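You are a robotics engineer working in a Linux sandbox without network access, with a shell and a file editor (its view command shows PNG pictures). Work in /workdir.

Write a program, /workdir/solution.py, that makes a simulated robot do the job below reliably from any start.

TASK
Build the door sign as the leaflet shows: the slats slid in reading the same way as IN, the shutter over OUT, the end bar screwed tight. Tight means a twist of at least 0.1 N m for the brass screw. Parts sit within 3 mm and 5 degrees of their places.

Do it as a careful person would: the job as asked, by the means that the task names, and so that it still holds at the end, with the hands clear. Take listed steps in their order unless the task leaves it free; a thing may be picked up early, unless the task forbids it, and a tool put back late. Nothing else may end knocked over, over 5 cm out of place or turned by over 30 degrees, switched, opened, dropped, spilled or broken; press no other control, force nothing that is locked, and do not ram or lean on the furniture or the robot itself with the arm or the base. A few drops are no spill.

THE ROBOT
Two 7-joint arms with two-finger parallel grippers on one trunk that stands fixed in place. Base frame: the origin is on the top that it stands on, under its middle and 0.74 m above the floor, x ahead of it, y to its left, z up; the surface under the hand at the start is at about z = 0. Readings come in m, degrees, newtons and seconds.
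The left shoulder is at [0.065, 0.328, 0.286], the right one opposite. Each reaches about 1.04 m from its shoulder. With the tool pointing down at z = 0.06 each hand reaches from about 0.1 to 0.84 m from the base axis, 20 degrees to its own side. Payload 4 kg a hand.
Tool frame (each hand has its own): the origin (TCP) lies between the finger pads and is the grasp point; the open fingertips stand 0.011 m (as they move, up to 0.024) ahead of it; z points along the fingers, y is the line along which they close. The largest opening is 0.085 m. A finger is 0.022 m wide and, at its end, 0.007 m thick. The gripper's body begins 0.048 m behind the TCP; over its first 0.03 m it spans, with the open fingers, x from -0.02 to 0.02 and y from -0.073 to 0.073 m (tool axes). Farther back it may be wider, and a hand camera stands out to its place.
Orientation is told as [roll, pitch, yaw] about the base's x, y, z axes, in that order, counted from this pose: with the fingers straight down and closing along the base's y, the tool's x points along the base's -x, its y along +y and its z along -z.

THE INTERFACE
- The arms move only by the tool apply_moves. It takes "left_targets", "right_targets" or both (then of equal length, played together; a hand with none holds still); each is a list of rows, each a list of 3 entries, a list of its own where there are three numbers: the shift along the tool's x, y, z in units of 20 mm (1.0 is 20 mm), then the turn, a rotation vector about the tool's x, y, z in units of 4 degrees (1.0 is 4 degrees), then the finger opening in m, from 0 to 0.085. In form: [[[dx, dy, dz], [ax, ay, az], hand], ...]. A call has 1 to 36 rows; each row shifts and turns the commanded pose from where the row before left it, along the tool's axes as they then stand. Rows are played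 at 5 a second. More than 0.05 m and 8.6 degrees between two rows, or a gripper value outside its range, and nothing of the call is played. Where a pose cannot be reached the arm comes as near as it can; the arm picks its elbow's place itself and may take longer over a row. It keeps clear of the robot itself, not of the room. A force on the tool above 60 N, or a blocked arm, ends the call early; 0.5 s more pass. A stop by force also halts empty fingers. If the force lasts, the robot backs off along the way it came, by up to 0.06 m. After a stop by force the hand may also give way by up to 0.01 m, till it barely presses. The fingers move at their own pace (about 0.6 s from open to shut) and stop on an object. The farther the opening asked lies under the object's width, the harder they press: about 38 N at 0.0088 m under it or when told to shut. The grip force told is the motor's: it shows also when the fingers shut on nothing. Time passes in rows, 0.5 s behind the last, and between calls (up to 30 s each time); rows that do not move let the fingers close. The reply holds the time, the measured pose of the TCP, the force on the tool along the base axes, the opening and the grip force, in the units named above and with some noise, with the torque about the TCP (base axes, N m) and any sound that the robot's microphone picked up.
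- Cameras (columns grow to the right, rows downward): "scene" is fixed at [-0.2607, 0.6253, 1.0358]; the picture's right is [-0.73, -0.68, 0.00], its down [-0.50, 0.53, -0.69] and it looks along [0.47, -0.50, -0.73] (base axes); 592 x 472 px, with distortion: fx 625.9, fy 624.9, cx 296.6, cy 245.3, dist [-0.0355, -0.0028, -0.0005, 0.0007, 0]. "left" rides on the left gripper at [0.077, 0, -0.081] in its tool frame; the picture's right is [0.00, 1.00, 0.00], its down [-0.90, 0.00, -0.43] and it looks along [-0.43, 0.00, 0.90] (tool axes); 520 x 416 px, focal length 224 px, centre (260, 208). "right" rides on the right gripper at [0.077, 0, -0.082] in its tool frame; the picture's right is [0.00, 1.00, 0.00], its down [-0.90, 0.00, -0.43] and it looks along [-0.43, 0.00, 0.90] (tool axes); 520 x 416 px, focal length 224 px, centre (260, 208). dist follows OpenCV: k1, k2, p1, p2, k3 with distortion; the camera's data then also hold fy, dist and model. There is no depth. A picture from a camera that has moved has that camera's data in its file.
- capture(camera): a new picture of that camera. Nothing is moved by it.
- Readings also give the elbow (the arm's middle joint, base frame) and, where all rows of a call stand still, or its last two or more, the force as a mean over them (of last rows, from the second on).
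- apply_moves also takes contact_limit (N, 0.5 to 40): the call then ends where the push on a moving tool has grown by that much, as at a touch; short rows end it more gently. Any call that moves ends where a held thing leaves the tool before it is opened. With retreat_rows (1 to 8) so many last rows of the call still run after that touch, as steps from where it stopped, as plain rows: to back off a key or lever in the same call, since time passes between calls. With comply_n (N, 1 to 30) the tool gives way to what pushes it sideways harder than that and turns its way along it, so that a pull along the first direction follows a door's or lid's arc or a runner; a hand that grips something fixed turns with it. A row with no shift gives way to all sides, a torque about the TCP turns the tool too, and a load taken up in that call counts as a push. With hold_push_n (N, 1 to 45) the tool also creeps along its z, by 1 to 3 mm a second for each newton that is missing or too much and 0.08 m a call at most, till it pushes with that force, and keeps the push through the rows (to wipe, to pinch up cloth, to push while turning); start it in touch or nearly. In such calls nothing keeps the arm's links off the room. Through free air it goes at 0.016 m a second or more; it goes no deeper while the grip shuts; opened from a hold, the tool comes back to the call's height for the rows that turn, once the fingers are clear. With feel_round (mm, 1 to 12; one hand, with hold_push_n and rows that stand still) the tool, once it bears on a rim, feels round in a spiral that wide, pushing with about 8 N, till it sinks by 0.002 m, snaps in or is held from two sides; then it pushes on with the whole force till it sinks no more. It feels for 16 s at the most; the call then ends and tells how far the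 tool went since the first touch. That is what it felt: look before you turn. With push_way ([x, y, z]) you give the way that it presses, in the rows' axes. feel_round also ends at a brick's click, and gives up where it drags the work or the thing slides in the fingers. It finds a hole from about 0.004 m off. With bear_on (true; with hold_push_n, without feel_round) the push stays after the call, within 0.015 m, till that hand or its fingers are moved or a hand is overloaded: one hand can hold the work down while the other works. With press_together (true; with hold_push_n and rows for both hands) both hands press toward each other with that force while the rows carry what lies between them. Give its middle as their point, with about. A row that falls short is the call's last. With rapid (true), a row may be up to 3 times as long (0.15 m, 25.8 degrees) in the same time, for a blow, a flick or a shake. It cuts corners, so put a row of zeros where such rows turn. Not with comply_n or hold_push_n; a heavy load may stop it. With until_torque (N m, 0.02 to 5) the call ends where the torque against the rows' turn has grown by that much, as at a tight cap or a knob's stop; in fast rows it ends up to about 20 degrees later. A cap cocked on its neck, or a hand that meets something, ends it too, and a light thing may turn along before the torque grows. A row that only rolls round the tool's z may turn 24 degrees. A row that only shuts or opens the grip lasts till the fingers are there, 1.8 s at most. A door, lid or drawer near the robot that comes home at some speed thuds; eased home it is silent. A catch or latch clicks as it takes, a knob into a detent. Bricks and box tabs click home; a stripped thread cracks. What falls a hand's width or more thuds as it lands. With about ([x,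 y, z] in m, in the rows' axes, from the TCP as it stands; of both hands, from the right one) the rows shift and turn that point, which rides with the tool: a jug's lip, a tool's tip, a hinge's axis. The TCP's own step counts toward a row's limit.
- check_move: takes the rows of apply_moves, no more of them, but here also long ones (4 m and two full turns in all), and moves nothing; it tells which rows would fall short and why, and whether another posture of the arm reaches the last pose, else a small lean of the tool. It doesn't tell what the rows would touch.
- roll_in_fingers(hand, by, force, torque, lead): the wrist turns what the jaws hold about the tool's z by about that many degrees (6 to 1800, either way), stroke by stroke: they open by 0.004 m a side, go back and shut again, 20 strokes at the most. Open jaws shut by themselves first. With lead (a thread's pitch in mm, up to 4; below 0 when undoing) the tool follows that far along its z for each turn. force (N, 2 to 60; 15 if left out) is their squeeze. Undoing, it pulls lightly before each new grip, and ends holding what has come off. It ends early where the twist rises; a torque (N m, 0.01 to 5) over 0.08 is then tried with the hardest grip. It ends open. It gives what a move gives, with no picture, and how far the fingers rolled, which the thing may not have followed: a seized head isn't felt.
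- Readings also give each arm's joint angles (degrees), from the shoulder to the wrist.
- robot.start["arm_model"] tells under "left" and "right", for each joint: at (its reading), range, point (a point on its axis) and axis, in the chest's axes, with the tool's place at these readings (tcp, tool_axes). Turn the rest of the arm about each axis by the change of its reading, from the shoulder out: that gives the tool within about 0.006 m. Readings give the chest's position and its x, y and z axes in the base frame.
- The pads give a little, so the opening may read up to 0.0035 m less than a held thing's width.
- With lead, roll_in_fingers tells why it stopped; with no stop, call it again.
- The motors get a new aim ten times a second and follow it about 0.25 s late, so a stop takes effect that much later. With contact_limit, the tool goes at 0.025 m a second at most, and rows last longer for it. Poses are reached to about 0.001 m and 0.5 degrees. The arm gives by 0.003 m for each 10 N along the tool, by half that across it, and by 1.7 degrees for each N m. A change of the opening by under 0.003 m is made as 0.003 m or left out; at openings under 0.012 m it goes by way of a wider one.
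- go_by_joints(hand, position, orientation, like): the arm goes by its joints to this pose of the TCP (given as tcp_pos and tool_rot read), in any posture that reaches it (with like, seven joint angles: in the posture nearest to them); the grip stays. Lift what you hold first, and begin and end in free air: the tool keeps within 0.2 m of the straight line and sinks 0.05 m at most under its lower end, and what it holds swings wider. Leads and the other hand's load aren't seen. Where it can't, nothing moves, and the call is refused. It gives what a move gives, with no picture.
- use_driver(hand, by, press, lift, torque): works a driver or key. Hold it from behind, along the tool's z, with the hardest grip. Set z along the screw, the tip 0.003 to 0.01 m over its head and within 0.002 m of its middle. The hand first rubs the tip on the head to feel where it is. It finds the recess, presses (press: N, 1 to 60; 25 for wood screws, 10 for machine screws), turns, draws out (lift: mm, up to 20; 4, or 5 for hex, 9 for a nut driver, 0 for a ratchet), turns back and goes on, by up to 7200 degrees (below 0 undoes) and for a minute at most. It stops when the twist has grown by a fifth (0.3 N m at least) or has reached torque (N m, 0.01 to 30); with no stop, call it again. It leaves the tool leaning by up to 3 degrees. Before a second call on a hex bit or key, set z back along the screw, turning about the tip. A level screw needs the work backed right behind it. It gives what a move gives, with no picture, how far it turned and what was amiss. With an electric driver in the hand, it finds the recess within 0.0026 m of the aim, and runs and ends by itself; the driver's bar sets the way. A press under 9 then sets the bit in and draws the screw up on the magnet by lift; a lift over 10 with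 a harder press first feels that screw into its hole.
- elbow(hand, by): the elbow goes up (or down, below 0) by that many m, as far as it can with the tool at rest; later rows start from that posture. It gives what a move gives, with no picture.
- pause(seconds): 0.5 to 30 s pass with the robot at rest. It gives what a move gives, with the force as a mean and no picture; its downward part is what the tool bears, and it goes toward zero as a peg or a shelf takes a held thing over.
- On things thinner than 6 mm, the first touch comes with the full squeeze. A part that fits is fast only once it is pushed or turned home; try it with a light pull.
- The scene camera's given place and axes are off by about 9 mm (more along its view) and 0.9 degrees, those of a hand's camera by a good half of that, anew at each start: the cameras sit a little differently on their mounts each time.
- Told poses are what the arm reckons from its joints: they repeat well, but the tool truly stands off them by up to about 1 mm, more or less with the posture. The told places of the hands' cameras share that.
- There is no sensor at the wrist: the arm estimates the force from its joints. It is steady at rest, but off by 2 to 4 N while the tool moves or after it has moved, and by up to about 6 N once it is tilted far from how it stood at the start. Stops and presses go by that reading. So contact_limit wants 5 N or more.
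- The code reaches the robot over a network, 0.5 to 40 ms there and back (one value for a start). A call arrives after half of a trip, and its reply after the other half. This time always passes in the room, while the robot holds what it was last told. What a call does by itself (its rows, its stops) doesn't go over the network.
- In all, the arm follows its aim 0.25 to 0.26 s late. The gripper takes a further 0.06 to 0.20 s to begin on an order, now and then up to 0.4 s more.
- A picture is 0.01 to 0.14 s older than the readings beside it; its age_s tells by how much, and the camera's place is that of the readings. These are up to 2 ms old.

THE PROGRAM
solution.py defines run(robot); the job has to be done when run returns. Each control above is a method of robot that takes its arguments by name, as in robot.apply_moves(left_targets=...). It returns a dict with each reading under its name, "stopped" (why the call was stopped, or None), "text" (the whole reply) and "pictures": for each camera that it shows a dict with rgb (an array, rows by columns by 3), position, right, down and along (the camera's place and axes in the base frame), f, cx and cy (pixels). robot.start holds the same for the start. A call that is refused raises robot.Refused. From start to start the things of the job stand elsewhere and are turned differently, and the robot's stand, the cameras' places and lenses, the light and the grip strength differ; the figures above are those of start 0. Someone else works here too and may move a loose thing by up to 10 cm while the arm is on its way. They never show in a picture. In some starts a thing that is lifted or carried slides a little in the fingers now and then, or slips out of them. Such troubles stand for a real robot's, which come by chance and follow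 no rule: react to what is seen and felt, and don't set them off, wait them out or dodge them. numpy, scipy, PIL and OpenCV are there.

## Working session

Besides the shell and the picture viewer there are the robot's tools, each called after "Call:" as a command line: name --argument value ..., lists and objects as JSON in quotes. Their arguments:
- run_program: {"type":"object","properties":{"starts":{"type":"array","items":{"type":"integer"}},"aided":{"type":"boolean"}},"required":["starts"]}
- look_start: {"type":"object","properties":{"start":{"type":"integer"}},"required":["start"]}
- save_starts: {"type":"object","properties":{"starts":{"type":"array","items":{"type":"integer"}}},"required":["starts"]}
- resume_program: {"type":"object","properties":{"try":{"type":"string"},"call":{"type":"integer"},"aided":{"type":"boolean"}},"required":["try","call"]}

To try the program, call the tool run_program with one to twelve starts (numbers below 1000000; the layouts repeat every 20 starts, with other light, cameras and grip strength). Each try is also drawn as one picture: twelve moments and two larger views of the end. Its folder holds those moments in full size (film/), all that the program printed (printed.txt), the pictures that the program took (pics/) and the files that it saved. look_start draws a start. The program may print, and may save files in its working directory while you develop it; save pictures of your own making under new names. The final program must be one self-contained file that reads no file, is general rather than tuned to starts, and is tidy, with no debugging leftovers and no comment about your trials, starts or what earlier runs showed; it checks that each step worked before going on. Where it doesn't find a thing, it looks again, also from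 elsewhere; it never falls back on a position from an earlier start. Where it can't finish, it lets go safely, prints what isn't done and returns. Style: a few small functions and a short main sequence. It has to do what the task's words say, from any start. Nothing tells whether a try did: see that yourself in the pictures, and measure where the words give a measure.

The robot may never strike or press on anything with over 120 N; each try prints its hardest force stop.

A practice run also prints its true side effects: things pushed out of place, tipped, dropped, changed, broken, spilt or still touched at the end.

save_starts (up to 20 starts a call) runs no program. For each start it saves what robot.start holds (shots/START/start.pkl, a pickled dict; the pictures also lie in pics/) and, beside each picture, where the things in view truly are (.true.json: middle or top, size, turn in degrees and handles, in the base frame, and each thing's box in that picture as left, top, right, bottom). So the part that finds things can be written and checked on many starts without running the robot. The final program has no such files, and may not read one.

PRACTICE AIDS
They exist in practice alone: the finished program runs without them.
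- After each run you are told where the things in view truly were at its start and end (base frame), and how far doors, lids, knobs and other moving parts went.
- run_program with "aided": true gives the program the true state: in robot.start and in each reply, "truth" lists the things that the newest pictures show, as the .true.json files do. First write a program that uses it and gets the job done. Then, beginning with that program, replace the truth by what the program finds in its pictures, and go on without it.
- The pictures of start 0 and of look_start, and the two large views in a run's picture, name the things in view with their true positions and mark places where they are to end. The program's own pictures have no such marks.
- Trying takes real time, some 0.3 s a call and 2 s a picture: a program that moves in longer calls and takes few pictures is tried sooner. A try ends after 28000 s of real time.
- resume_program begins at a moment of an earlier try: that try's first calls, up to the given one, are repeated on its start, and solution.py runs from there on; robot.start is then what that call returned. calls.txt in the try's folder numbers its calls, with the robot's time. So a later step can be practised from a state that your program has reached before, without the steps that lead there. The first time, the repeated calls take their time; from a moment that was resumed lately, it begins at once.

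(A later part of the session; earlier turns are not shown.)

```bash
cd /workdir; ls; ls dev runs; wc -l dev/p*_*.py dev/log.py; cat dev/p1_arm.py
```

```text
__pycache__
dev
mont.py
pics
runs
shots
solution.py
src.py
start0
tab.py
dev:
arm0.py
base.py
build.sh
c0.npy
col.py
collect.py
data.py
ex1.py
fit1.py
fit2.py
geo.py
grid.py
ink.npy
ink.txt
log.py
mask.py
mk_ink.py
p1_arm.py
p2_see.py
p3_bench.py
p4_hands.py
p5_job.py
t_bench.py
t_cal.py
t_dim.py
t_draw.py
t_fing.py
t_fp.py
t_hole.py
t_read.py
t_screw.py
t_search.py
t_var.py
v1.npy

runs:
002_start1
003_start0
004_start0
005_start0
006_start0
007_start0
008_start0
009_start0
010_start0
011_start0
012_start0
013_start0
014_start0
015_start0
016_start0
017_start0
018_start0
018_start1
018_start2
019_start11
019_start13
019_start15
019_start16
019_start17
019_start18
019_start3
019_start4
019_start5
019_start7
019_start8
019_start9
020_start0
020_start11
020_start15
020_start8
  184 dev/p1_arm.py
  250 dev/p2_see.py
   77 dev/p3_bench.py
  256 dev/p4_hands.py
  159 dev/p5_job.py
   83 dev/log.py
 1009 total
import cv2
import numpy as np
from scipy.optimize import least_squares
from scipy.spatial.transform import Rotation

UPPER_ARM, FOREARM, HAND, SHOULDER_Z = 0.4208, 0.3143, 0.310, 0.286

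# The board's frame: x runs as the words read, from the closed end to the mouth; z = 0 is the bench.
TRACK, FACE, CLOSED_END, MOUTH, HOLE, BAR_TOP = 0.03575, 0.016, -0.0993, 0.060, 0.070, 0.026


class Unfinished(Exception):
    """The job cannot go on."""


def frame(x=0.0, y=0.0, z=0.0, yaw=0.0):
    """A level pose as a 4 x 4 matrix."""
    c, s = np.cos(np.radians(yaw)), np.sin(np.radians(yaw))
    return np.array([[c, -s, 0, x], [s, c, 0, y], [0, 0, 1, z], [0, 0, 0, 1.0]])


def pitch(angle):
    """A turn about y that dips the x axis."""
    c, s = np.cos(np.radians(angle)), np.sin(np.radians(angle))
    return np.array([[c, 0, s, 0], [0, 1, 0, 0], [-s, 0, c, 0], [0, 0, 0, 1.0]])


def pointing(lean=0.0):
    """The tool pointing down with its camera on the +x side, the fingers leaning that way."""
    return pitch(-lean) @ np.diag([1.0, -1.0, -1.0, 1.0])


def moved(pose, points):
    """The points carried by a pose, or by each of a stack of poses."""
    return np.asarray(points) @ pose[..., :3, :3].swapaxes(-1, -2) + (pose[:, None, :3, 3] if pose.ndim > 2 else pose[:3, 3])


def wrap(angle):
    return (angle + 180) % 360 - 180


def bearing(vector):
    return np.degrees(np.arctan2(vector[1], vector[0]))


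def heading(pose):
    return bearing(pose[:2, 0])


def fingertip(opening):
    """How far the fingertips stand ahead of the TCP."""
    return 0.0106 + 0.057 * (np.sqrt(1 - (0.65 - (0.085 - opening) / 0.114) ** 2) - 0.76)


class Arm:
    def __init__(self, robot, side):
        self.robot, self.side = robot, side
        self.sign = 1 if side == "left" else -1
        self.base = np.array(robot.start["arm_model"][side]["point"][0][:2])
        self.note(robot.start)
        self.aim, self.opening = self.pose, 0.085
        camera = robot.start["pictures"][side]
        self.lever = np.array([camera["right"], camera["down"], camera["along"]]) @ (camera["position"] - self.pose[:3, 3])
        self.mount = np.zeros(6)
        self.parked = False
        self.load = self.held = self.reference = None

    def note(self, reply):
        self.reply, self.stopped = reply, reply["stopped"]
        self.width = reply[self.side + "_grip_width"]
        self.pose = frame(*reply[self.side + "_tcp_pos"])
        turn = Rotation.from_euler("xyz", reply[self.side + "_tool_rot"], degrees=True)
        self.pose[:3, :3] = turn.as_matrix() @ np.diag([-1.0, 1.0, -1.0])

    def joints(self, pose):
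        """Joint angles that reach the pose with the elbow straight up, or None."""
        span = moved(pose, [0, 0, -HAND]) - [*self.base, SHOULDER_Z]
        length = np.linalg.norm(span)
        if not 0.252 < length < 0.725:
            return None
        elbow = np.arccos((length**2 - UPPER_ARM**2 - FOREARM**2) / (2 * UPPER_ARM * FOREARM))
        shoulder = np.arccos(span[2] / length) - np.arcsin(FOREARM * np.sin(elbow) / length)
        swing = np.arctan2(span[1], span[0])
        wrist = Rotation.from_euler("ZY", [swing, shoulder + elbow]).as_matrix().T @ pose[:3, :3]
        roll, bend = np.arctan2(wrist[1, 2], wrist[0, 2]), np.arccos(np.clip(wrist[2, 2], -1, 1))
        twist = np.arctan2(-wrist[2, 1], wrist[2, 0])
        return np.degrees([swing, shoulder, 0, elbow, roll, bend, twist]) * [-self.sign, 1, 1, 1, self.sign, 1, self.sign]

    def strain(self, *poses):
        """0 where the arm reaches all poses at ease, more towards its limits, inf beyond them."""
        worst = 0.0
        for pose in poses:
            q = self.joints(pose)
            if q is None or not 18 < q[5] < 112 or abs(q[4]) > 95 or abs(q[6]) > 168:
                return np.inf
            worst = max(worst, (abs(q[6]) - 115) / 30, (q[3] - 130) / 20, (35 - q[3]) / 20)
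        return worst

    def play(self, poses, **options):
        """Moves through the poses; tells whether the hand got to the last one."""
        rows = []
        for pose in poses:
            step = np.linalg.inv(self.aim) @ pose
            turn = Rotation.from_matrix(step[:3, :3]).as_rotvec(degrees=True)
            rows.append([(step[:3, 3] / 0.02).tolist(), (turn / 4).tolist(), self.opening])
            self.aim = pose
        for first in range(0, len(rows), 36):
            self.note(self.robot.apply_moves(**{self.side + "_targets": rows[first:first + 36]}, **options))
            if self.stopped:
                break
        miss = np.linalg.inv(self.aim) @ self.pose
        arrived = np.linalg.norm(miss[:3, 3]) < 0.005 and np.trace(miss[:3, :3]) > 2.997
        if self.stopped or not arrived:
            self.aim = self.pose
        return arrived and not self.stopped

    def slide(self, goal, pace=0.03, **options):
        """Goes in a straight line, by at most `pace` metres a row."""
        shift = goal[:3, 3] - self.aim[:3, 3]
        turn = Rotation.from_matrix(self.aim[:3, :3].T @ goal[:3, :3]).as_rotvec()
        count = int(max(np.linalg.norm(shift) / pace, np.linalg.norm(turn) / (4 * pace))) + 1
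        poses = []
        for t in np.arange(1, count + 1) / count:
            poses.append(frame(*self.aim[:3, 3] + t * shift))
            poses[-1][:3, :3] = self.aim[:3, :3] @ Rotation.from_rotvec(t * turn).as_matrix()
        return self.play(poses + [goal], **options)

    def polar(self, pose):
        """Radius, azimuth, height, twist and lean of a tool pose, as seen from the arm's base."""
        out = pose[:2, 3] - self.base
        lean = np.degrees(np.arcsin(pose[2, 0]))
        return np.array([np.linalg.norm(out), bearing(out), pose[2, 3], wrap(heading(pose) - bearing(out)), lean])

    def at(self, radius, azimuth, height, twist, lean=0.0):
        return frame(*self.base, height, azimuth) @ frame(radius, yaw=twist) @ pointing(lean)

    def travel(self, goal):
        """Swings round the base, so that the wrist never has to pass its stop."""
        start, end = self.polar(self.aim), self.polar(goal)
        step = end - start
        length = np.linalg.norm([step[0], np.radians(step[1]) * max(start[0], end[0]), step[2]])
        count = int(max(length / 0.04, np.hypot(step[1] + step[3], step[4]) / 7.5)) + 1
        return self.play([self.at(*start + step * i / count) for i in range(1, count + 1)] + [goal])

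    def grip(self, opening):
        self.opening = opening
        return self.play([self.aim])

    def release(self):
        self.grip(self.load.width + 0.011)
        self.load = None

    def tool_for(self, pose):
        """Where the tool has to be for its load to be at the pose."""
        return pose @ np.linalg.inv(self.held)

    def rise(self, height):
        if self.aim[2, 3] < height - 0.005:
            self.slide(frame(z=height - self.aim[2, 3]) @ self.aim, 0.02)

    def untangle(self):
        """Goes from the starting posture to one with the elbow up, above the same part of the bench."""
        radius, azimuth = self.polar(self.aim)[:2]
        goal = self.at(min(radius, 0.42), azimuth, 0.33, 0)
        self.note(self.robot.go_by_joints(hand=self.side, position=goal[:3, 3].tolist(), orientation=[0, 0, wrap(azimuth + 180)],
                                          like=self.joints(goal).tolist()))
        self.aim = self.pose

    def park(self):
        """Folds the arm close to its base and swings it aside."""
        if not self.parked:
            azimuth = self.polar(self.aim)[1]
            self.rise(0.12)
            self.travel(self.at(0.28, azimuth, 0.22, 90 * self.sign))
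            self.travel(self.at(0.175, azimuth, 0.22, 90 * self.sign))
            self.travel(self.at(0.175, 90 * self.sign, 0.22, 90 * self.sign))
            self.parked = True

    def unpark(self, goal):
        if self.parked:
            azimuth = self.polar(goal)[1]
            self.travel(self.at(0.175, azimuth, 0.22, 90 * self.sign))
            self.travel(self.at(0.28, azimuth, 0.22, 90 * self.sign))
            self.parked = False
```

```bash
cd /workdir; cat dev/p2_see.py
```

```text
def block(x0, x1, half, z0, z1, cut=0.0):
    """Corners of a block that is symmetric about y = 0, its upright edges cut off by `cut`."""
    plan = [(x0, half - cut), (x0 + cut, half), (x1 - cut, half), (x1, half - cut)]
    return np.array([(x, side * y, z) for x, y in plan for side in (1, -1) for z in (z0, z1)]) / 1000


def rod(x0, x1, radius):
    """Points round both ends of a cylinder along x."""
    turn = np.radians(np.arange(0, 360, 30))
    return np.array([(x, radius * np.cos(a), radius * np.sin(a)) for x in (x0, x1) for a in turn]) / 1000


# The ink of the slats' words, in cells of 2 x 3 mm.
FAMILY_DOCTOR = ("48754146203640155246355203762440146553034453025443356654353431575630",
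                 "49733257512673367157256100496510057159483039486001117713840274683970",
                 "49853556732457456157256101179200057149483029585001007712840274697930",
                 "59613512654424246256256344268300157464145355136444127720353441683683")
MORNINGS_ONLY = ("26720352133331253321441132532530321332412434100343411530333521276254",
                 "16972793471175282471476241841684326710216842004920681685334911049671",
                 "14597483560066295840424851841417926702742479105920592418934910107921",
                 "15354373153352272362420441742511622643735445111543632411634733516931")
SCREW_LYING = frame(z=0.0052) @ pitch(8)


class Thing:
    """A model made of convex solids, the ways to hold it, and what is known of its pose."""

    def __init__(self, name, colour, solids, top, width, tips, marks=(), text=None):
        self.name, self.colour, self.solids, self.top, self.marks, self.text = name, colour, solids, top, marks, text
        self.low, self.high = np.vstack(solids).min(0), np.vstack(solids).max(0)
        self.width = width
        self.grips = self.upright_grips = [frame(z=tips + fingertip(width), yaw=yaw) @ pointing() for yaw in (0, 180)]
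        self.pose, self.fitted = None, False

    def box(self, margin=0.0):
        low, high = self.low * 1000 - margin * 1000, self.high * 1000 + margin * 1000
        return block(low[0], high[0], high[1], 0, self.high[2] * 1000)

    def rim(self):
        """Points round its plan, about 2 cm apart."""
        xs, ys = (np.linspace(self.low[i], self.high[i], int((self.high[i] - self.low[i]) / 0.02) + 2) for i in (0, 1))
        return np.array([(x, y, 0) for x in xs for y in ys if x in xs[[0, -1]] or y in ys[[0, -1]]])

    def distance(self, points):
        local = moved(np.linalg.inv(self.pose), points)[..., :2]
        return np.linalg.norm(local - np.clip(local, self.low[:2], self.high[:2]), axis=-1)


def things():
    slat = [block(-79.3, 79.3, 15.4, 0, 3, 3), block(-79.3, 79.3, 12.5, 3, 11, 2)]
    shutter = [block(-39.5, 39.5, 15.4, 0, 3, 3), block(-39.5, 39.5, 12.5, 3, 11, 2), block(-5, 5, 10.5, 11, 21)]
    board = [block(-115, 115, 62, 0, 16), block(-105.3, 60, 58.9, 16, 21.8), block(-105.3, -99.3, 59, 16, 23.6)]
    marks = [("wood", block(82, 112, 58, 0, 0)), ("green", block(-15, 55, 9, 0, 0) - [0, TRACK, 0])]
    rods = [moved(SCREW_LYING, solid) for solid in (rod(-1.5, 2, 5), rod(2, 23, 2.5), rod(23, 24, 1.8))]
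    screw = Thing("screw", "brass", rods, 0.004, 0.0104, 0.002)
    screw.grips = [frame(z=0.001) @ pointing(50) @ frame(0.011, 0, -fingertip(screw.width))]
    return [Thing("board", "solid", board, 0.016, 0.0463, 0.0172, marks),
            Thing("name slat", "blue", slat, 0.011, 0.025, 0.0042, text=FAMILY_DOCTOR),
            Thing("hours slat", "yellow", slat, 0.011, 0.025, 0.0042, text=MORNINGS_ONLY),
            Thing("end bar", "grey", [block(-55.8, 55.8, 8.5, 0, 16)], 0.016, 0.017, 0.012),
            Thing("shutter", "grey", shutter, 0.011, 0.025, 0.0042),
            screw]


def ramp(value, zero, one):
    return np.clip((value - zero) / (one - zero), 0, 1)


def fill(image, points, value=1):
    cv2.fillConvexPoly(image, cv2.convexHull(np.round(np.clip(points, -9999, 9999) * 8).astype(np.int32)), value, shift=3)


def sample(image, pixels):
    pixels = pixels.astype(np.float32)
    return cv2.remap(image, pixels[..., 0], pixels[..., 1], cv2.INTER_LINEAR)


class View:
    """A picture of a hand camera, with its geometry and its colours."""

    def __init__(self, arm, picture):
        self.arm, self.tool = arm, arm.pose
        self.axes = np.array([picture["right"], picture["down"], picture["along"]])
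        self.focal, self.centre = picture["f"], np.array([picture["cx"], picture["cy"]]) - 0.5
        self.rgb = cv2.GaussianBlur(picture["rgb"].astype(np.float32), (0, 0), 0.7)
        self.clear = np.ones(self.rgb.shape[:2], np.float32)
        half, tip = arm.width / 2, fingertip(arm.width)
        pad = [(x, half + y, tip + z) for x in (-0.013, 0.014) for y in (-0.003, 0.011) for z in (0.002, -0.045)]
        link = [(x, y, z) for x in (-0.02, 0.021) for y, z in ((half - 0.003, tip - 0.045), (half + 0.02, tip - 0.04), (0.078, -0.044), (0.012, -0.05))]
        for solid in (pad, link, block(-20, 25, 73, -78, -48)):
            for side in (1, -1):
                fill(self.clear, self.project(moved(self.tool, np.array(solid) * [1, side, 1])), 0)
        red, green, blue = np.log(self.rgb + 8).transpose(2, 0, 1)
        tints = np.array([red - blue, green - (red + blue) / 2, (red + green + blue) / 3])
        bench = (abs(tints[0] + 0.3) < 0.15) & (abs(tints[1] - 0.02) < 0.05) & (self.clear > 0)
        usual = np.median(tints[:, bench], axis=1) if bench.sum() > 500 else np.array([-0.3, 0.02, 4.7])
        warm, verdant, light = (tints - usual[:, None, None]).astype(np.float32)
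        self.colours = {
            "light": light,
            "blue": ramp(warm, -0.12, -0.25),
            "yellow": ramp(warm, 0.7, 1.0) * ramp(verdant, 0.12, 0.22),
            "brass": ramp(warm, 0.25, 0.5) * ramp(verdant, -0.12, -0.04) * np.maximum(ramp(warm / 2 - light, 0.25, 0.45), ramp(warm, 0.7, 0.9)),
            "wood": ramp(warm, 0.5, 0.7) * ramp(abs(verdant + 0.04), 0.15, 0.08),
            "green": ramp(verdant, 0.15, 0.3) * ramp(warm, 0.7, 0.5),
            "grey": ramp(warm, 0.13, 0.22) * ramp(warm, 0.55, 0.45) * ramp(abs(verdant + 0.01), 0.08, 0.05) * ramp(light, -0.45, -0.25),
        }
        stain = ramp(warm, 0.75, 0.65) * ramp(abs(verdant - 0.075 * warm), 0.035, 0.02) * ramp(abs(light), 0.4, 0.3) * (warm > 0)
        self.colours["plain"] = ramp(np.hypot(warm, 2 * verdant), 0.22, 0.13)
        self.colours["solid"] = (1 - self.colours["plain"]) * (1 - stain)
        self.colours["bench"] = 1 - self.colours["solid"]

    def camera(self, mount=None):
        """The camera's place and axes, corrected for how it really sits on its mount."""
        mount = self.arm.mount if mount is None else mount
        return self.tool[:3, 3] + (self.arm.lever + mount[:3]) @ self.axes, Rotation.from_rotvec(mount[3:]).as_matrix() @ self.axes

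    def project(self, points, mount=None):
        origin, axes = self.camera(mount)
        local = (points - origin) @ axes.T
        return local[..., :2] / np.maximum(local[..., 2:], 0.005) * self.focal + self.centre


def chart(views, colour, pose, xs, ys):
    """A colour's plan on the grid xs, ys in the plane of the pose; near views count most, unseen is 0."""
    grid = moved(pose, np.stack([*np.meshgrid(xs, ys), np.zeros((len(ys), len(xs)))], -1))
    total, weights = 0.0, 1e-6
    for view in views:
        pixels = view.project(grid)
        weight = sample(view.clear, pixels) / ((grid - view.camera()[0]) ** 2).sum(-1) ** 2
        total, weights = total + weight * sample(view.colours[colour], pixels), weights + weight
    return (total / weights).astype(np.float32)


def search(views, thing, centre, radius, level=0.0, others=()):
    """The best matches of the thing's plan view within the radius and off the other things, as (score, pose)."""
    step = np.clip(radius / 120, 0.0008, 0.002) * (2 if thing.marks else 1)
    size = int((np.hypot(*np.maximum(thing.high, -thing.low)[:2]) + 0.014) / step)
    ticks = np.arange(-int(radius / step) - size, int(radius / step) + size + 1) * step
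    parts = [(thing.colour, thing.solids)] + [(colour, [mark]) for colour, mark in thing.marks]
    bench, *layers = [chart(views, colour, frame(*centre, level + thing.top), ticks, ticks) for colour, _ in [("bench", 0)] + parts]
    if thing.text:
        layers[0] = cv2.morphologyEx(layers[0], cv2.MORPH_CLOSE, np.ones((int(0.008 / step) * 2 + 1,) * 2))
    around = np.minimum(1 - layers[0], 1 if level else bench)
    for other in others:
        for layer, value in ((layers[0], 0), (around, 0.8)):
            fill(layer, (moved(other.pose, other.box(0.004))[:, :2] - centre - ticks[0]) / step, value)
    scores = []
    for yaw in range(0, 360, 6):
        masks = np.zeros((len(parts), 2 * size + 1, 2 * size + 1), np.float32)
        for mask, (_, solids) in zip(masks, parts):
            for points in solids:
                fill(mask, moved(frame(yaw=yaw), points)[:, :2] / step + size)
        gap = cv2.distanceTransform((1 - masks[0]).astype(np.uint8), cv2.DIST_L2, 3) * step
        ring = ((gap > 0.004) & (gap < 0.013)).astype(np.float32)
        apart, *inside = [cv2.matchTemplate(layer, mask / mask.sum(), cv2.TM_CCORR) for layer, mask in zip([around] + layers, [ring, *masks])]
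        scores.append(np.mean(inside, 0) * apart**2)
    best, yaws, found = np.max(scores, 0), 6 * np.argmax(scores, 0), []
    for _ in range(4):
        row, column = np.unravel_index(best.argmax(), best.shape)
        found.append((best[row, column], frame(*(centre + ticks[[column + size, row + size]]), level, yaws[row, column])))
        cv2.circle(best, (int(column), int(row)), int(0.03 / step), -1, -1)
    return found


def reading(views, slat, pose):
    """How much better the slat's words match as the pose has them than upside down."""
    letters = cv2.resize(np.float32([list(row) for row in slat.text]), (272, 24))
    ink = chart(views, "light", pose @ frame(z=slat.top), np.arange(-148, 149) / 2000, np.arange(16, -17, -1) / 2000)
    ink = (cv2.GaussianBlur(ink, (0, 0), 1.5) - cv2.blur(ink, (41, 65))) * (1 if slat.colour == "blue" else -1)
    upright, inverted = (cv2.matchTemplate(image, letters, cv2.TM_CCOEFF_NORMED).max() for image in (ink, ink[::-1, ::-1]))
    return upright - inverted


def hole(view, pose):
    """The middle of the black hole near the pose's origin, in the pose's frame, or None."""
    ticks = np.arange(-0.008, 0.008, 0.0002)
    light = chart([view], "light", pose, ticks, ticks[abs(ticks) < 0.006])
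    rows, columns = np.nonzero(np.exp(light - np.percentile(light, 60)) < 0.5)
    return np.array([ticks[columns].mean(), ticks[abs(ticks) < 0.006][rows].mean()]) if 300 < len(rows) < 1200 else None


def outline(view, solids, pose):
    """Points on the silhouette of the solids, and its outward normals in the picture."""
    points, normals, cover = [], [], np.zeros_like(view.clear)
    for solid in solids:
        flat = view.project(moved(pose, solid))
        fill(cover, flat)
        hull = cv2.convexHull(flat.astype(np.float32), returnPoints=False)[:, 0]
        for i, j in zip(hull, np.roll(hull, -1)):
            along = flat[j] - flat[i]
            count = min(int(np.linalg.norm(along) / 2), 60)
            points += [solid[i] + (solid[j] - solid[i]) * (k + 0.5) / count for k in range(count)]
            normals += [np.array([along[1], -along[0]]) / np.linalg.norm(along)] * count
    points, normals = np.array(points), np.array(normals)
    free = sample(cover, (view.project(moved(pose, points)) + 2.5 * normals)[None])[0] < 0.5
    return points[free], normals[free]


def edges(view, solids, pose, span):
    """Where, within `span` pixels of the silhouette, the background's hue gives way to another."""
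    points, normals = outline(view, solids, pose)
    pixels = view.project(moved(pose, points))
    steps = np.arange(-span - 2, span + 2.1, 0.25)
    probes = pixels[:, None] + steps[:, None] * normals[:, None]
    strip = sample(view.rgb, probes) + 8
    behind = strip[:, -6:].mean(1, keepdims=True)
    unlike = np.linalg.norm(np.cross(strip, behind), axis=2) / np.linalg.norm(behind, axis=2) / np.sqrt(np.linalg.norm(strip, axis=2))
    fall = unlike[:, :-8] - unlike[:, 8:]
    peak = (fall * np.linalg.norm(strip[:, :-8] - strip[:, 8:], axis=2) if span < 3 else fall).argmax(1)
    visible = sample(view.clear, probes).min(1) > 0.9
    good = visible & (fall.max(1) > 0.25) & (peak > 0) & (peak < fall.shape[1] - 1)
    return points[good], normals[good], ((pixels * normals).sum(1) + steps[4:-4][peak])[good], visible.sum()


def refine(views, solids, pose, free_height=False, calibrate=False):
    """Fits the pose (and the camera's mount) to the silhouettes; also tells what share of them agrees."""
    arm = views[0].arm
    scale = np.array([0.01, 0.01, 0.01 if free_height else 1e-6, 10, 1] + [0.005] * 3 + [0.01] * 3)[:11 if calibrate else 5]
    for span in (10, 6, 3, 2) if calibrate else (6, 3, 2):
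        found = [edges(view, solids, pose, span) for view in views]

        def misfit(change):
            trial = pose @ frame(*(change * scale)[:4])
            mount = arm.mount + (change * scale)[5:] if calibrate else None
            gaps = [(view.project(moved(trial, points), mount) * normals).sum(1) + change[4] - seen
                    for view, (points, normals, seen, _) in zip(views, found)]
            return np.concatenate(gaps + [change * 0.3])

        result = least_squares(misfit, np.zeros(len(scale)), loss="cauchy", f_scale=span / 5, max_nfev=12)
        pose = pose @ frame(*(result.x * scale)[:4])
        if calibrate:
            arm.mount = arm.mount + (result.x * scale)[5:]
    return pose, ((abs(result.fun) < 1).sum() - len(scale)) / max(sum(visible for *_, visible in found), 20)


def creep(before, after, thing, held):
    """By how many pixels the held thing's ends and middle have shifted between two pictures."""
    shifts = []
    for x in np.linspace(thing.low[0], thing.high[0], 4):
        strips = []
        for view, reach in ((before, 10), (after, 18)):
            spot = before.project(moved(before.tool @ held, [[x, -thing.width / 3, thing.top], [x, thing.width / 3, thing.top]]))
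            pixels = np.linspace(*spot, 12)[None] + np.arange(-reach, reach, 0.25)[:, None, None] * [0, 1]
            strip = sample(np.log(view.rgb + 8), pixels)
            strips.append(np.sqrt(np.linalg.norm(strip[4:] - strip[:-4], axis=2) + 0.02) * (sample(before.clear, pixels)[4:] > -1))
        match = cv2.matchTemplate(strips[1], strips[0], cv2.TM_CCOEFF_NORMED)[:, 0]
        shifts.append((match.argmax() / 4 - 8, match.max()))
    return np.array(shifts)
```

```bash
cd /workdir; cat dev/p3_bench.py dev/p4_hands.py
```

```text
# Balls (x, y, z, radius) in the tool's frame that stand for the camera, the knuckles, the body and the wrist.
HAND_SHAPE = np.array([(0.077, 0.03, -0.085, 0.025), (0.077, -0.03, -0.085, 0.025), (0, 0.025, -0.02, 0.016), (0, -0.025, -0.02, 0.016),
                       (0, 0.04, -0.055, 0.025), (0, -0.04, -0.055, 0.025), (0, 0, -0.11, 0.045), (0, 0, -0.2, 0.045), (0, 0, -0.31, 0.06)])
LANE = np.array([(x, y, 0) for x in np.arange(0.125, 0.24, 0.018) for y in np.arange(-0.02, 0.06, 0.018)])


class Bench:
    """Where the bench is free, and where something low or tall stands on it."""

    STEP = 0.004

    def __init__(self, views, things, arms):
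        self.things, self.pillars = things, np.array([arm.base for arm in arms] + [(0, 0)])
        self.corner, ticks = things[0].pose[:2, 3] - 0.7, np.arange(0, 1.4, self.STEP)
        taken, odd = (chart(views, colour, frame(*self.corner, 0.008), ticks, ticks) < 0.65 for colour in ("bench", "plain"))
        taken, odd = taken.astype(np.uint8), odd.astype(np.uint8)
        for thing in things:
            for layer in (taken, odd) if thing.pose is not None else ():
                fill(layer, self.cells(moved(thing.pose, thing.box(0.012))), 0)
        tall = cv2.morphologyEx(odd, cv2.MORPH_OPEN, cv2.getStructuringElement(cv2.MORPH_ELLIPSE, (17, 17)))
        _, labels, stats, _ = cv2.connectedComponentsWithStats(taken | tall)
        taken = (taken | tall) * (stats[labels, cv2.CC_STAT_AREA] > 16)
        self.low, self.tall = ((cv2.distanceTransform(1 - layer, cv2.DIST_L2, 5) - cv2.distanceTransform(layer, cv2.DIST_L2, 5)) * self.STEP
                               for layer in (taken, tall))

    def cells(self, points):
        return (points[..., :2] - self.corner) / self.STEP

    def room(self, points, *ignored):
        """How far rows of points are from anything on the bench."""
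        gaps = [thing.distance(points) for thing in self.things if thing.pose is not None and not thing.fitted and thing not in ignored]
        return np.min(gaps + [sample(self.low, self.cells(points))], 0)

    def headroom(self, points):
        """How far rows of points are from tall things, which mostly lean away, and from the robot's pillars."""
        pillars = np.linalg.norm(points[..., None, :2] - self.pillars, axis=-1).min(-1) - 0.05
        return np.minimum(sample(self.tall, self.cells(points)) + 0.3 * points[..., 2], pillars)

    def effort(self, arm, tool, thing):
        """How awkward it is to hold the thing with the tool at this pose: below 1 it is easy."""
        strain = arm.strain(tool, frame(z=0.06) @ tool)
        if np.isinf(strain):
            return strain
        tips = [(x, side * (thing.width / 2 + 0.009), 0.016, 0.005) for x in (-0.006, 0.006) for side in (1, -1)]
        balls = np.vstack([HAND_SHAPE, tips])
        points = moved(tool, balls[None, :, :3])
        low = np.where(points[..., 2] - balls[:, 3] < 0.02, self.room(points, thing), 1)
        return strain + 100 * max(0.0, 0.008 - (np.minimum(self.headroom(points), low) - balls[:, 3]).min())

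    def spots(self, thing):
        """Poses where the thing could lie with room round it, nearest first."""
        board, ticks = self.things[0], np.arange(-0.39, 0.4, 0.03)
        poses = np.array([frame(*board.pose[:2, 3] + (x, y), 0, yaw) for x in ticks for y in ticks for yaw in range(0, 360, 30)])
        room = self.room(moved(poses, thing.rim()), thing).min(1)
        lane = np.linalg.norm(poses[:, None, :2, 3] - moved(board.pose, LANE)[:, :2], axis=-1).min(1) * (1 if thing.top > 0.012 else np.inf)
        rank = np.linalg.norm(poses[:, :2, 3] - thing.pose[:2, 3], axis=1) - 5 * np.minimum(room, 0.05) - 3 * np.minimum(lane, 0.08)
        return [poses[i] for i in np.argsort(rank) if room[i] > 0.02]

    def board_moves(self, arms):
        """Shifts and turns of the board, the best first, after which slats can be slid in and an arm reaches everything."""
        board, ticks = self.things[0], np.arange(-0.24, 0.25, 0.02)
        moves = np.array([(x, y, 0, turn) for x in ticks for y in ticks for turn in range(-180, 180, 15)])
        cost = np.hypot(np.linalg.norm(moves[:, :2], axis=1), moves[:, 3] / 600)
        cost += 0.05 * (cost > 0.001)
        allowed = np.minimum(self.room(moved(board.pose, board.rim()[None]), board), 0.012)
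        for share in np.linspace(0.1, 1, 10):
            poses = board.pose @ np.array([frame(*move * share) for move in moves])
            cost += 20 * np.maximum(allowed - self.room(moved(poses, board.rim()), board), 0).max(1)
        flat = [thing for thing in self.things if thing.high[2] < 0.013]
        cost += 100 * np.maximum(0.01 - self.room(moved(poses, LANE), board, *flat).min(1), 0)
        work = moved(poses, [(x, y, 0.1) for x, y in ((-0.01, -TRACK), (HOLE, 0), (0.15, TRACK), (0.21, 0), (0.21, TRACK))])
        cost += 20 * np.maximum(0.1 - self.headroom(work).min(1), 0)
        reach = [abs(np.linalg.norm(work[..., :2] - arm.base, axis=-1) - 0.475).max(1) for arm in arms]
        cost += 20 * np.maximum(np.min(reach, 0) - 0.213, 0)
        return moves[np.argsort(cost)], np.sort(cost)


class Hands:
    """Finding, picking up, carrying and putting down the things of the job."""

    CARRY, HOVER, SURVEY = 0.045, 0.11, 0.33

    def __init__(self, robot):
        self.robot, self.things = robot, things()
        self.board = self.things[0]
        self.arms = [Arm(robot, "left"), Arm(robot, "right")]
        self.bench = None

    def look(self, arm):
        return View(arm, self.robot.capture(camera=arm.side)["pictures"][arm.side])

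    def reach(self, arm, goal, opening=0.085):
        """Takes the empty hand to the goal, the other arm out of the way."""
        for other in self.arms:
            if other is not arm:
                other.park()
        arm.unpark(goal)
        arm.rise(min(goal[2, 3], 0.1))
        arm.opening = opening
        return arm.travel(goal)

    def easiest(self, poses, thing=None):
        """The arm and the tool pose that are least awkward."""
        options = [(self.bench.effort(arm, pose, thing or self.board) + arm.parked, arm, pose) for arm in self.arms for pose in poses]
        return min(options, key=lambda option: option[0])[1:]

    def locate(self, views, thing, centre, radius, least=0.3):
        """Updates the thing's pose from the pictures; tells whether it was there."""
        level = 0.0 if thing.pose is None else thing.pose[2, 3]
        others = [other for other in self.things if other is not thing and other.pose is not None and not level]
        fits = []
        for score, rough in search(views, thing, centre, radius, level, others)[:2]:
            for turned in (rough, rough @ frame(0.022, yaw=180)) if thing.name == "screw" else (rough,):
                pose, share = refine(views, thing.solids, turned)
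                fits.append((score * share, pose))
        quality, pose = max(fits, key=lambda fit: fit[0])
        if quality < least:
            return False
        if thing.text:
            pose = pose @ frame(yaw=180 * (reading(views, thing, pose) < 0))
        elif thing.colour == "grey" and thing.pose is not None:
            pose = pose @ frame(yaw=180 * (pose[:2, 0] @ thing.pose[:2, 0] < 0))
        thing.pose = pose
        return True

    def confirm(self, view, thing):
        """Refines the thing's pose where it still lies about as expected."""
        pose, share = refine([view], thing.solids, thing.pose)
        if share > 0.55:
            middle = hole(view, pose @ frame(z=thing.top)) if thing.name == "end bar" else None
            thing.pose = pose if middle is None else pose @ frame(middle[0])
        return share > 0.55

    def look_round(self, arm, radius, azimuth, height):
        views = []
        for twist in (0, 60, 120):
            arm.travel(arm.at(radius, azimuth, height, twist * arm.sign))
            views.append(self.look(arm))
        return views

    def survey(self):
        """Finds the board and the parts, and maps the bench."""
        for arm in self.arms:
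            arm.untangle()
        views = [view for arm in self.arms for view in self.look_round(arm, *arm.polar(arm.aim)[:2], self.SURVEY)]
        spare = [(arm, azimuth * arm.sign) for azimuth in (-55, -10) for arm in self.arms]
        while not self.locate(views, self.board, np.array([0.3, 0.0]), 0.85, 0.15):
            if not spare:
                raise Unfinished("the board is not to be found")
            arm, azimuth = spare.pop(0)
            self.reach(arm, arm.at(0.3, azimuth, self.SURVEY, 0))
            views += self.look_round(arm, 0.3, azimuth, self.SURVEY)
        self.bench = Bench(views, self.things, self.arms)
        for arm in self.arms:
            arm.park()
        self.arms = [arm for arm in self.arms if arm.polar(self.board.pose)[0] < 0.85]
        views = [view for view in views if view.arm in self.arms] + [view for arm in self.arms for view in self.calibrate(arm)]
        for thing in self.things[1:]:
            if not self.locate(views, thing, self.board.pose[:2, 3], 0.55, 0.1):
                self.find(thing)
        self.bench = Bench(views, self.things, self.arms)

    def calibrate(self, arm):
        """Learns how the camera sits on the hand from views of the board."""
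        for _ in range(3):
            radius, azimuth = arm.polar(self.board.pose)[:2]
            radius, views = np.clip(radius, 0.28, 0.64), []
            twists = [t for t in range(-120, 121, 20) if self.bench.effort(arm, arm.at(radius, azimuth, 0.1, t), self.board) < 1] or [0]
            for height, twist in ((0.26, twists[0]), (0.1, twists[0]), (0.08, twists[len(twists) // 2]), (0.1, twists[-1]), (0.2, twists[-1])):
                self.reach(arm, arm.at(radius, azimuth, height, twist))
                views.append(self.look(arm))
            if self.locate(views[-1:], self.board, self.board.pose[:2, 3], 0.15, 0.05):
                pose, share = refine(views, self.board.solids, self.board.pose, calibrate=True)
                if share > 0.65:
                    self.board.pose = pose
                    return views
                arm.mount = np.zeros(6)
        raise Unfinished("the " + arm.side + " camera does not agree with the board")

    def find(self, thing):
        """Searches the bench from several places, beginning where the thing was last."""
        last = (self.board if thing.pose is None else thing).pose[:2, 3]
        spots = sorted((last + (x, y) for x in np.arange(-0.4, 0.5, 0.2) for y in np.arange(-0.4, 0.5, 0.2)), key=lambda s: np.linalg.norm(s - last))
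        for spot in spots:
            poses = [frame(*spot, 0.2, yaw) @ pointing() for yaw in range(0, 360, 45)]
            arm, pose = self.easiest(poses, thing)
            if self.bench.effort(arm, pose, thing) < 2:
                self.reach(arm, pose)
                views = self.look_round(arm, *arm.polar(pose)[:3])
                if thing.pose is not None:
                    thing.pose = frame(*last, 0, heading(thing.pose))
                if self.locate(views, thing, spot, 0.25, 0.25):
                    return
        raise Unfinished("the " + thing.name + " is not to be found")

    def pick(self, arm, thing, grip):
        """Takes hold of the thing; False if it has moved or was missed, with its pose brought up to date."""
        expected = thing.pose
        self.reach(arm, frame(z=0.085) @ expected @ grip, 0.06)
        view = self.look(arm)
        if not self.locate([view], thing, expected[:2, 3], 0.13):
            self.find(thing)
            return False
        if np.linalg.norm((thing.pose - expected)[:2, 3]) > 0.015 or thing.pose[:2, 0] @ expected[:2, 0] < 0.96:
            return False
        self.confirm(view, thing)
        arm.opening = thing.width + 0.014
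        arm.slide(frame(z=0.028) @ thing.pose @ grip)
        if self.confirm(self.look(arm), thing) and arm.slide(thing.pose @ grip, 0.005, contact_limit=8):
            arm.grip(0.0)
            if abs(arm.width - thing.width + 0.0005) < 0.0025:
                arm.reference = self.look(arm)
                if self.confirm(arm.reference, thing):
                    along = (np.linalg.inv(thing.pose @ grip) @ arm.pose)[:3, 3] @ grip[0, :3]
                    level = frame(*arm.pose[:2, 3], thing.pose[2, 3], heading(arm.pose) - heading(grip)) @ frame(-grip[0, 3] - along)
                    arm.load, arm.held = thing, np.linalg.inv(arm.pose) @ level
                    return True
            arm.grip(thing.width + 0.014)
        arm.rise(0.1)
        return False

    def carry(self, arm, goal):
        """Takes the load over the goal, the tool upright; False if it was dropped on the way."""
        radius, azimuth, height, twist, _ = arm.polar(arm.tool_for(goal))
        over = arm.at(np.clip(radius, 0.25, 0.71), azimuth, max(height + 0.025, self.CARRY + 0.027), twist)
        if arm.slide(frame(z=self.CARRY) @ arm.aim, 0.012):
            arm.travel(over)
        return not self.dropped(arm)

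    def dropped(self, arm):
        thing = arm.load
        if arm.width > thing.width - 0.003 and "left the tool" not in str(arm.stopped):
            return False
        thing.pose = frame(*arm.pose[:2, 3], 0, heading(thing.pose))
        arm.rise(0.1)
        arm.load = None
        self.find(thing)
        return True

    def steady(self, arm, view):
        """Whether the load sits in the fingers as it did when it was gripped."""
        shifts = creep(arm.reference, view, arm.load, arm.held)
        return abs(shifts[:, 0][shifts[:, 1] > 0.6]).max(initial=0) < 1.1 and (shifts[:, 1] > 0.6).any()

    def lower(self, arm, spot):
        """Sets the load down at the spot that it hangs over."""
        arm.travel(frame(z=0.03) @ arm.tool_for(spot))
        arm.slide(frame(z=0.0005) @ arm.tool_for(spot), 0.005, contact_limit=8)
        arm.load.pose = spot
        arm.release()
        arm.rise(0.1)

    def put_aside(self, arm):
        grip = np.linalg.inv(arm.held)
        spot = min(self.bench.spots(arm.load)[:300], key=lambda spot: max(self.bench.effort(arm, spot @ grip, arm.load), 0.5))
        if self.carry(arm, spot):
            self.lower(arm, spot)

    def plan(self, thing, pose, grips, goals):
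        """The least awkward way to take the thing from the pose to one of the goals: effort, arm, grip, goal."""
        options = [(np.inf, None, None, None)]
        for arm in self.arms:
            for grip in grips:
                effort = self.bench.effort(arm, pose @ grip, thing) + 0.2 * arm.parked
                for index, goal in enumerate(goals if effort < np.inf else ()):
                    options.append((effort + self.bench.effort(arm, goal @ grip, thing), arm, grip, index))
        return min(options, key=lambda option: option[0])

    def detour(self, thing, goals):
        """A plan to lay the thing where it can be taken to a goal with ease."""
        best = (np.inf, None, None, None)
        for spot in self.bench.spots(thing)[:800]:
            onward = self.plan(thing, spot, thing.grips, goals)[0]
            if onward < min(best[0], 1):
                effort, arm, grip, _ = self.plan(thing, thing.pose, thing.upright_grips, [spot])
                if effort + onward < best[0] - 0.3:
                    best = (effort + onward, arm, grip, spot)
            if best[0] < 0.6:
                break
        return best

    def fetch(self, thing, places):
        """Brings the thing over one of the places, given in the board's frame; returns the arm and that place."""
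        for _ in range(12):
            goals = [self.board.pose @ place for place in places]
            effort, arm, grip, index = self.plan(thing, thing.pose, thing.grips, goals)
            detour = self.detour(thing, goals) if effort > 1.8 else (np.inf,)
            if detour[0] + 1 < effort:
                _, arm, grip, spot = detour
                if self.pick(arm, thing, grip) and self.carry(arm, spot):
                    self.lower(arm, spot)
            elif arm is None:
                break
            elif self.pick(arm, thing, grip) and self.carry(arm, goals[index]):
                view = self.look(arm)
                if self.steady(arm, view) and self.confirm(view, self.board):
                    return arm, places[index]
                self.put_aside(arm)
                self.inspect(HOLE, 0)
        raise Unfinished("the " + thing.name + " could not be brought to the board")

    def inspect(self, x, y):
        """Looks straight down on a point of the board and brings the board's pose up to date."""
        for _ in range(3):
            before = self.board.pose
            arm, pose = self.easiest([before @ frame(x, y, 0.125, yaw) @ frame(-0.077) @ pointing() for yaw in (180, 135, 225, 90, 270, 45, 315, 0)])
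            self.reach(arm, pose)
            view = self.look(arm)
            if not self.follow(view):
                self.find(self.board)
            if np.linalg.norm(moved(before, [x, y, 0]) - moved(self.board.pose, [x, y, 0])) < 0.02:
                return view
        raise Unfinished("the board keeps moving")

    def follow(self, view):
        """Follows the board where it has been pushed along or turned a little."""
        starts = [frame(shift) for shift in np.arange(0, -0.04, -0.006)] + [frame(HOLE, yaw=turn) @ frame(-HOLE) for turn in (-4, -8, -12, -16)]
        pose, share = max((refine([view], self.board.solids, self.board.pose @ start) for start in starts), key=lambda fit: fit[1])
        if share > 0.55:
            self.board.pose = pose
        return share > 0.55

    def feel(self, x, y, highest):
        """The height of what lies at a point of the board, felt with the shut fingers."""
        arm, pose = self.easiest([self.board.pose @ frame(x, y, fingertip(0), yaw) @ pointing() for yaw in (90, -90)])
        self.reach(arm, frame(z=0.06) @ pose, 0.0)
        arm.slide(frame(z=highest + 0.003) @ pose, 0.015)
        arm.slide(frame(z=BAR_TOP - 0.004) @ pose, 0.002, contact_limit=6)
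        height = arm.pose[2, 3] - fingertip(0)
        arm.rise(0.07)
        return height
```

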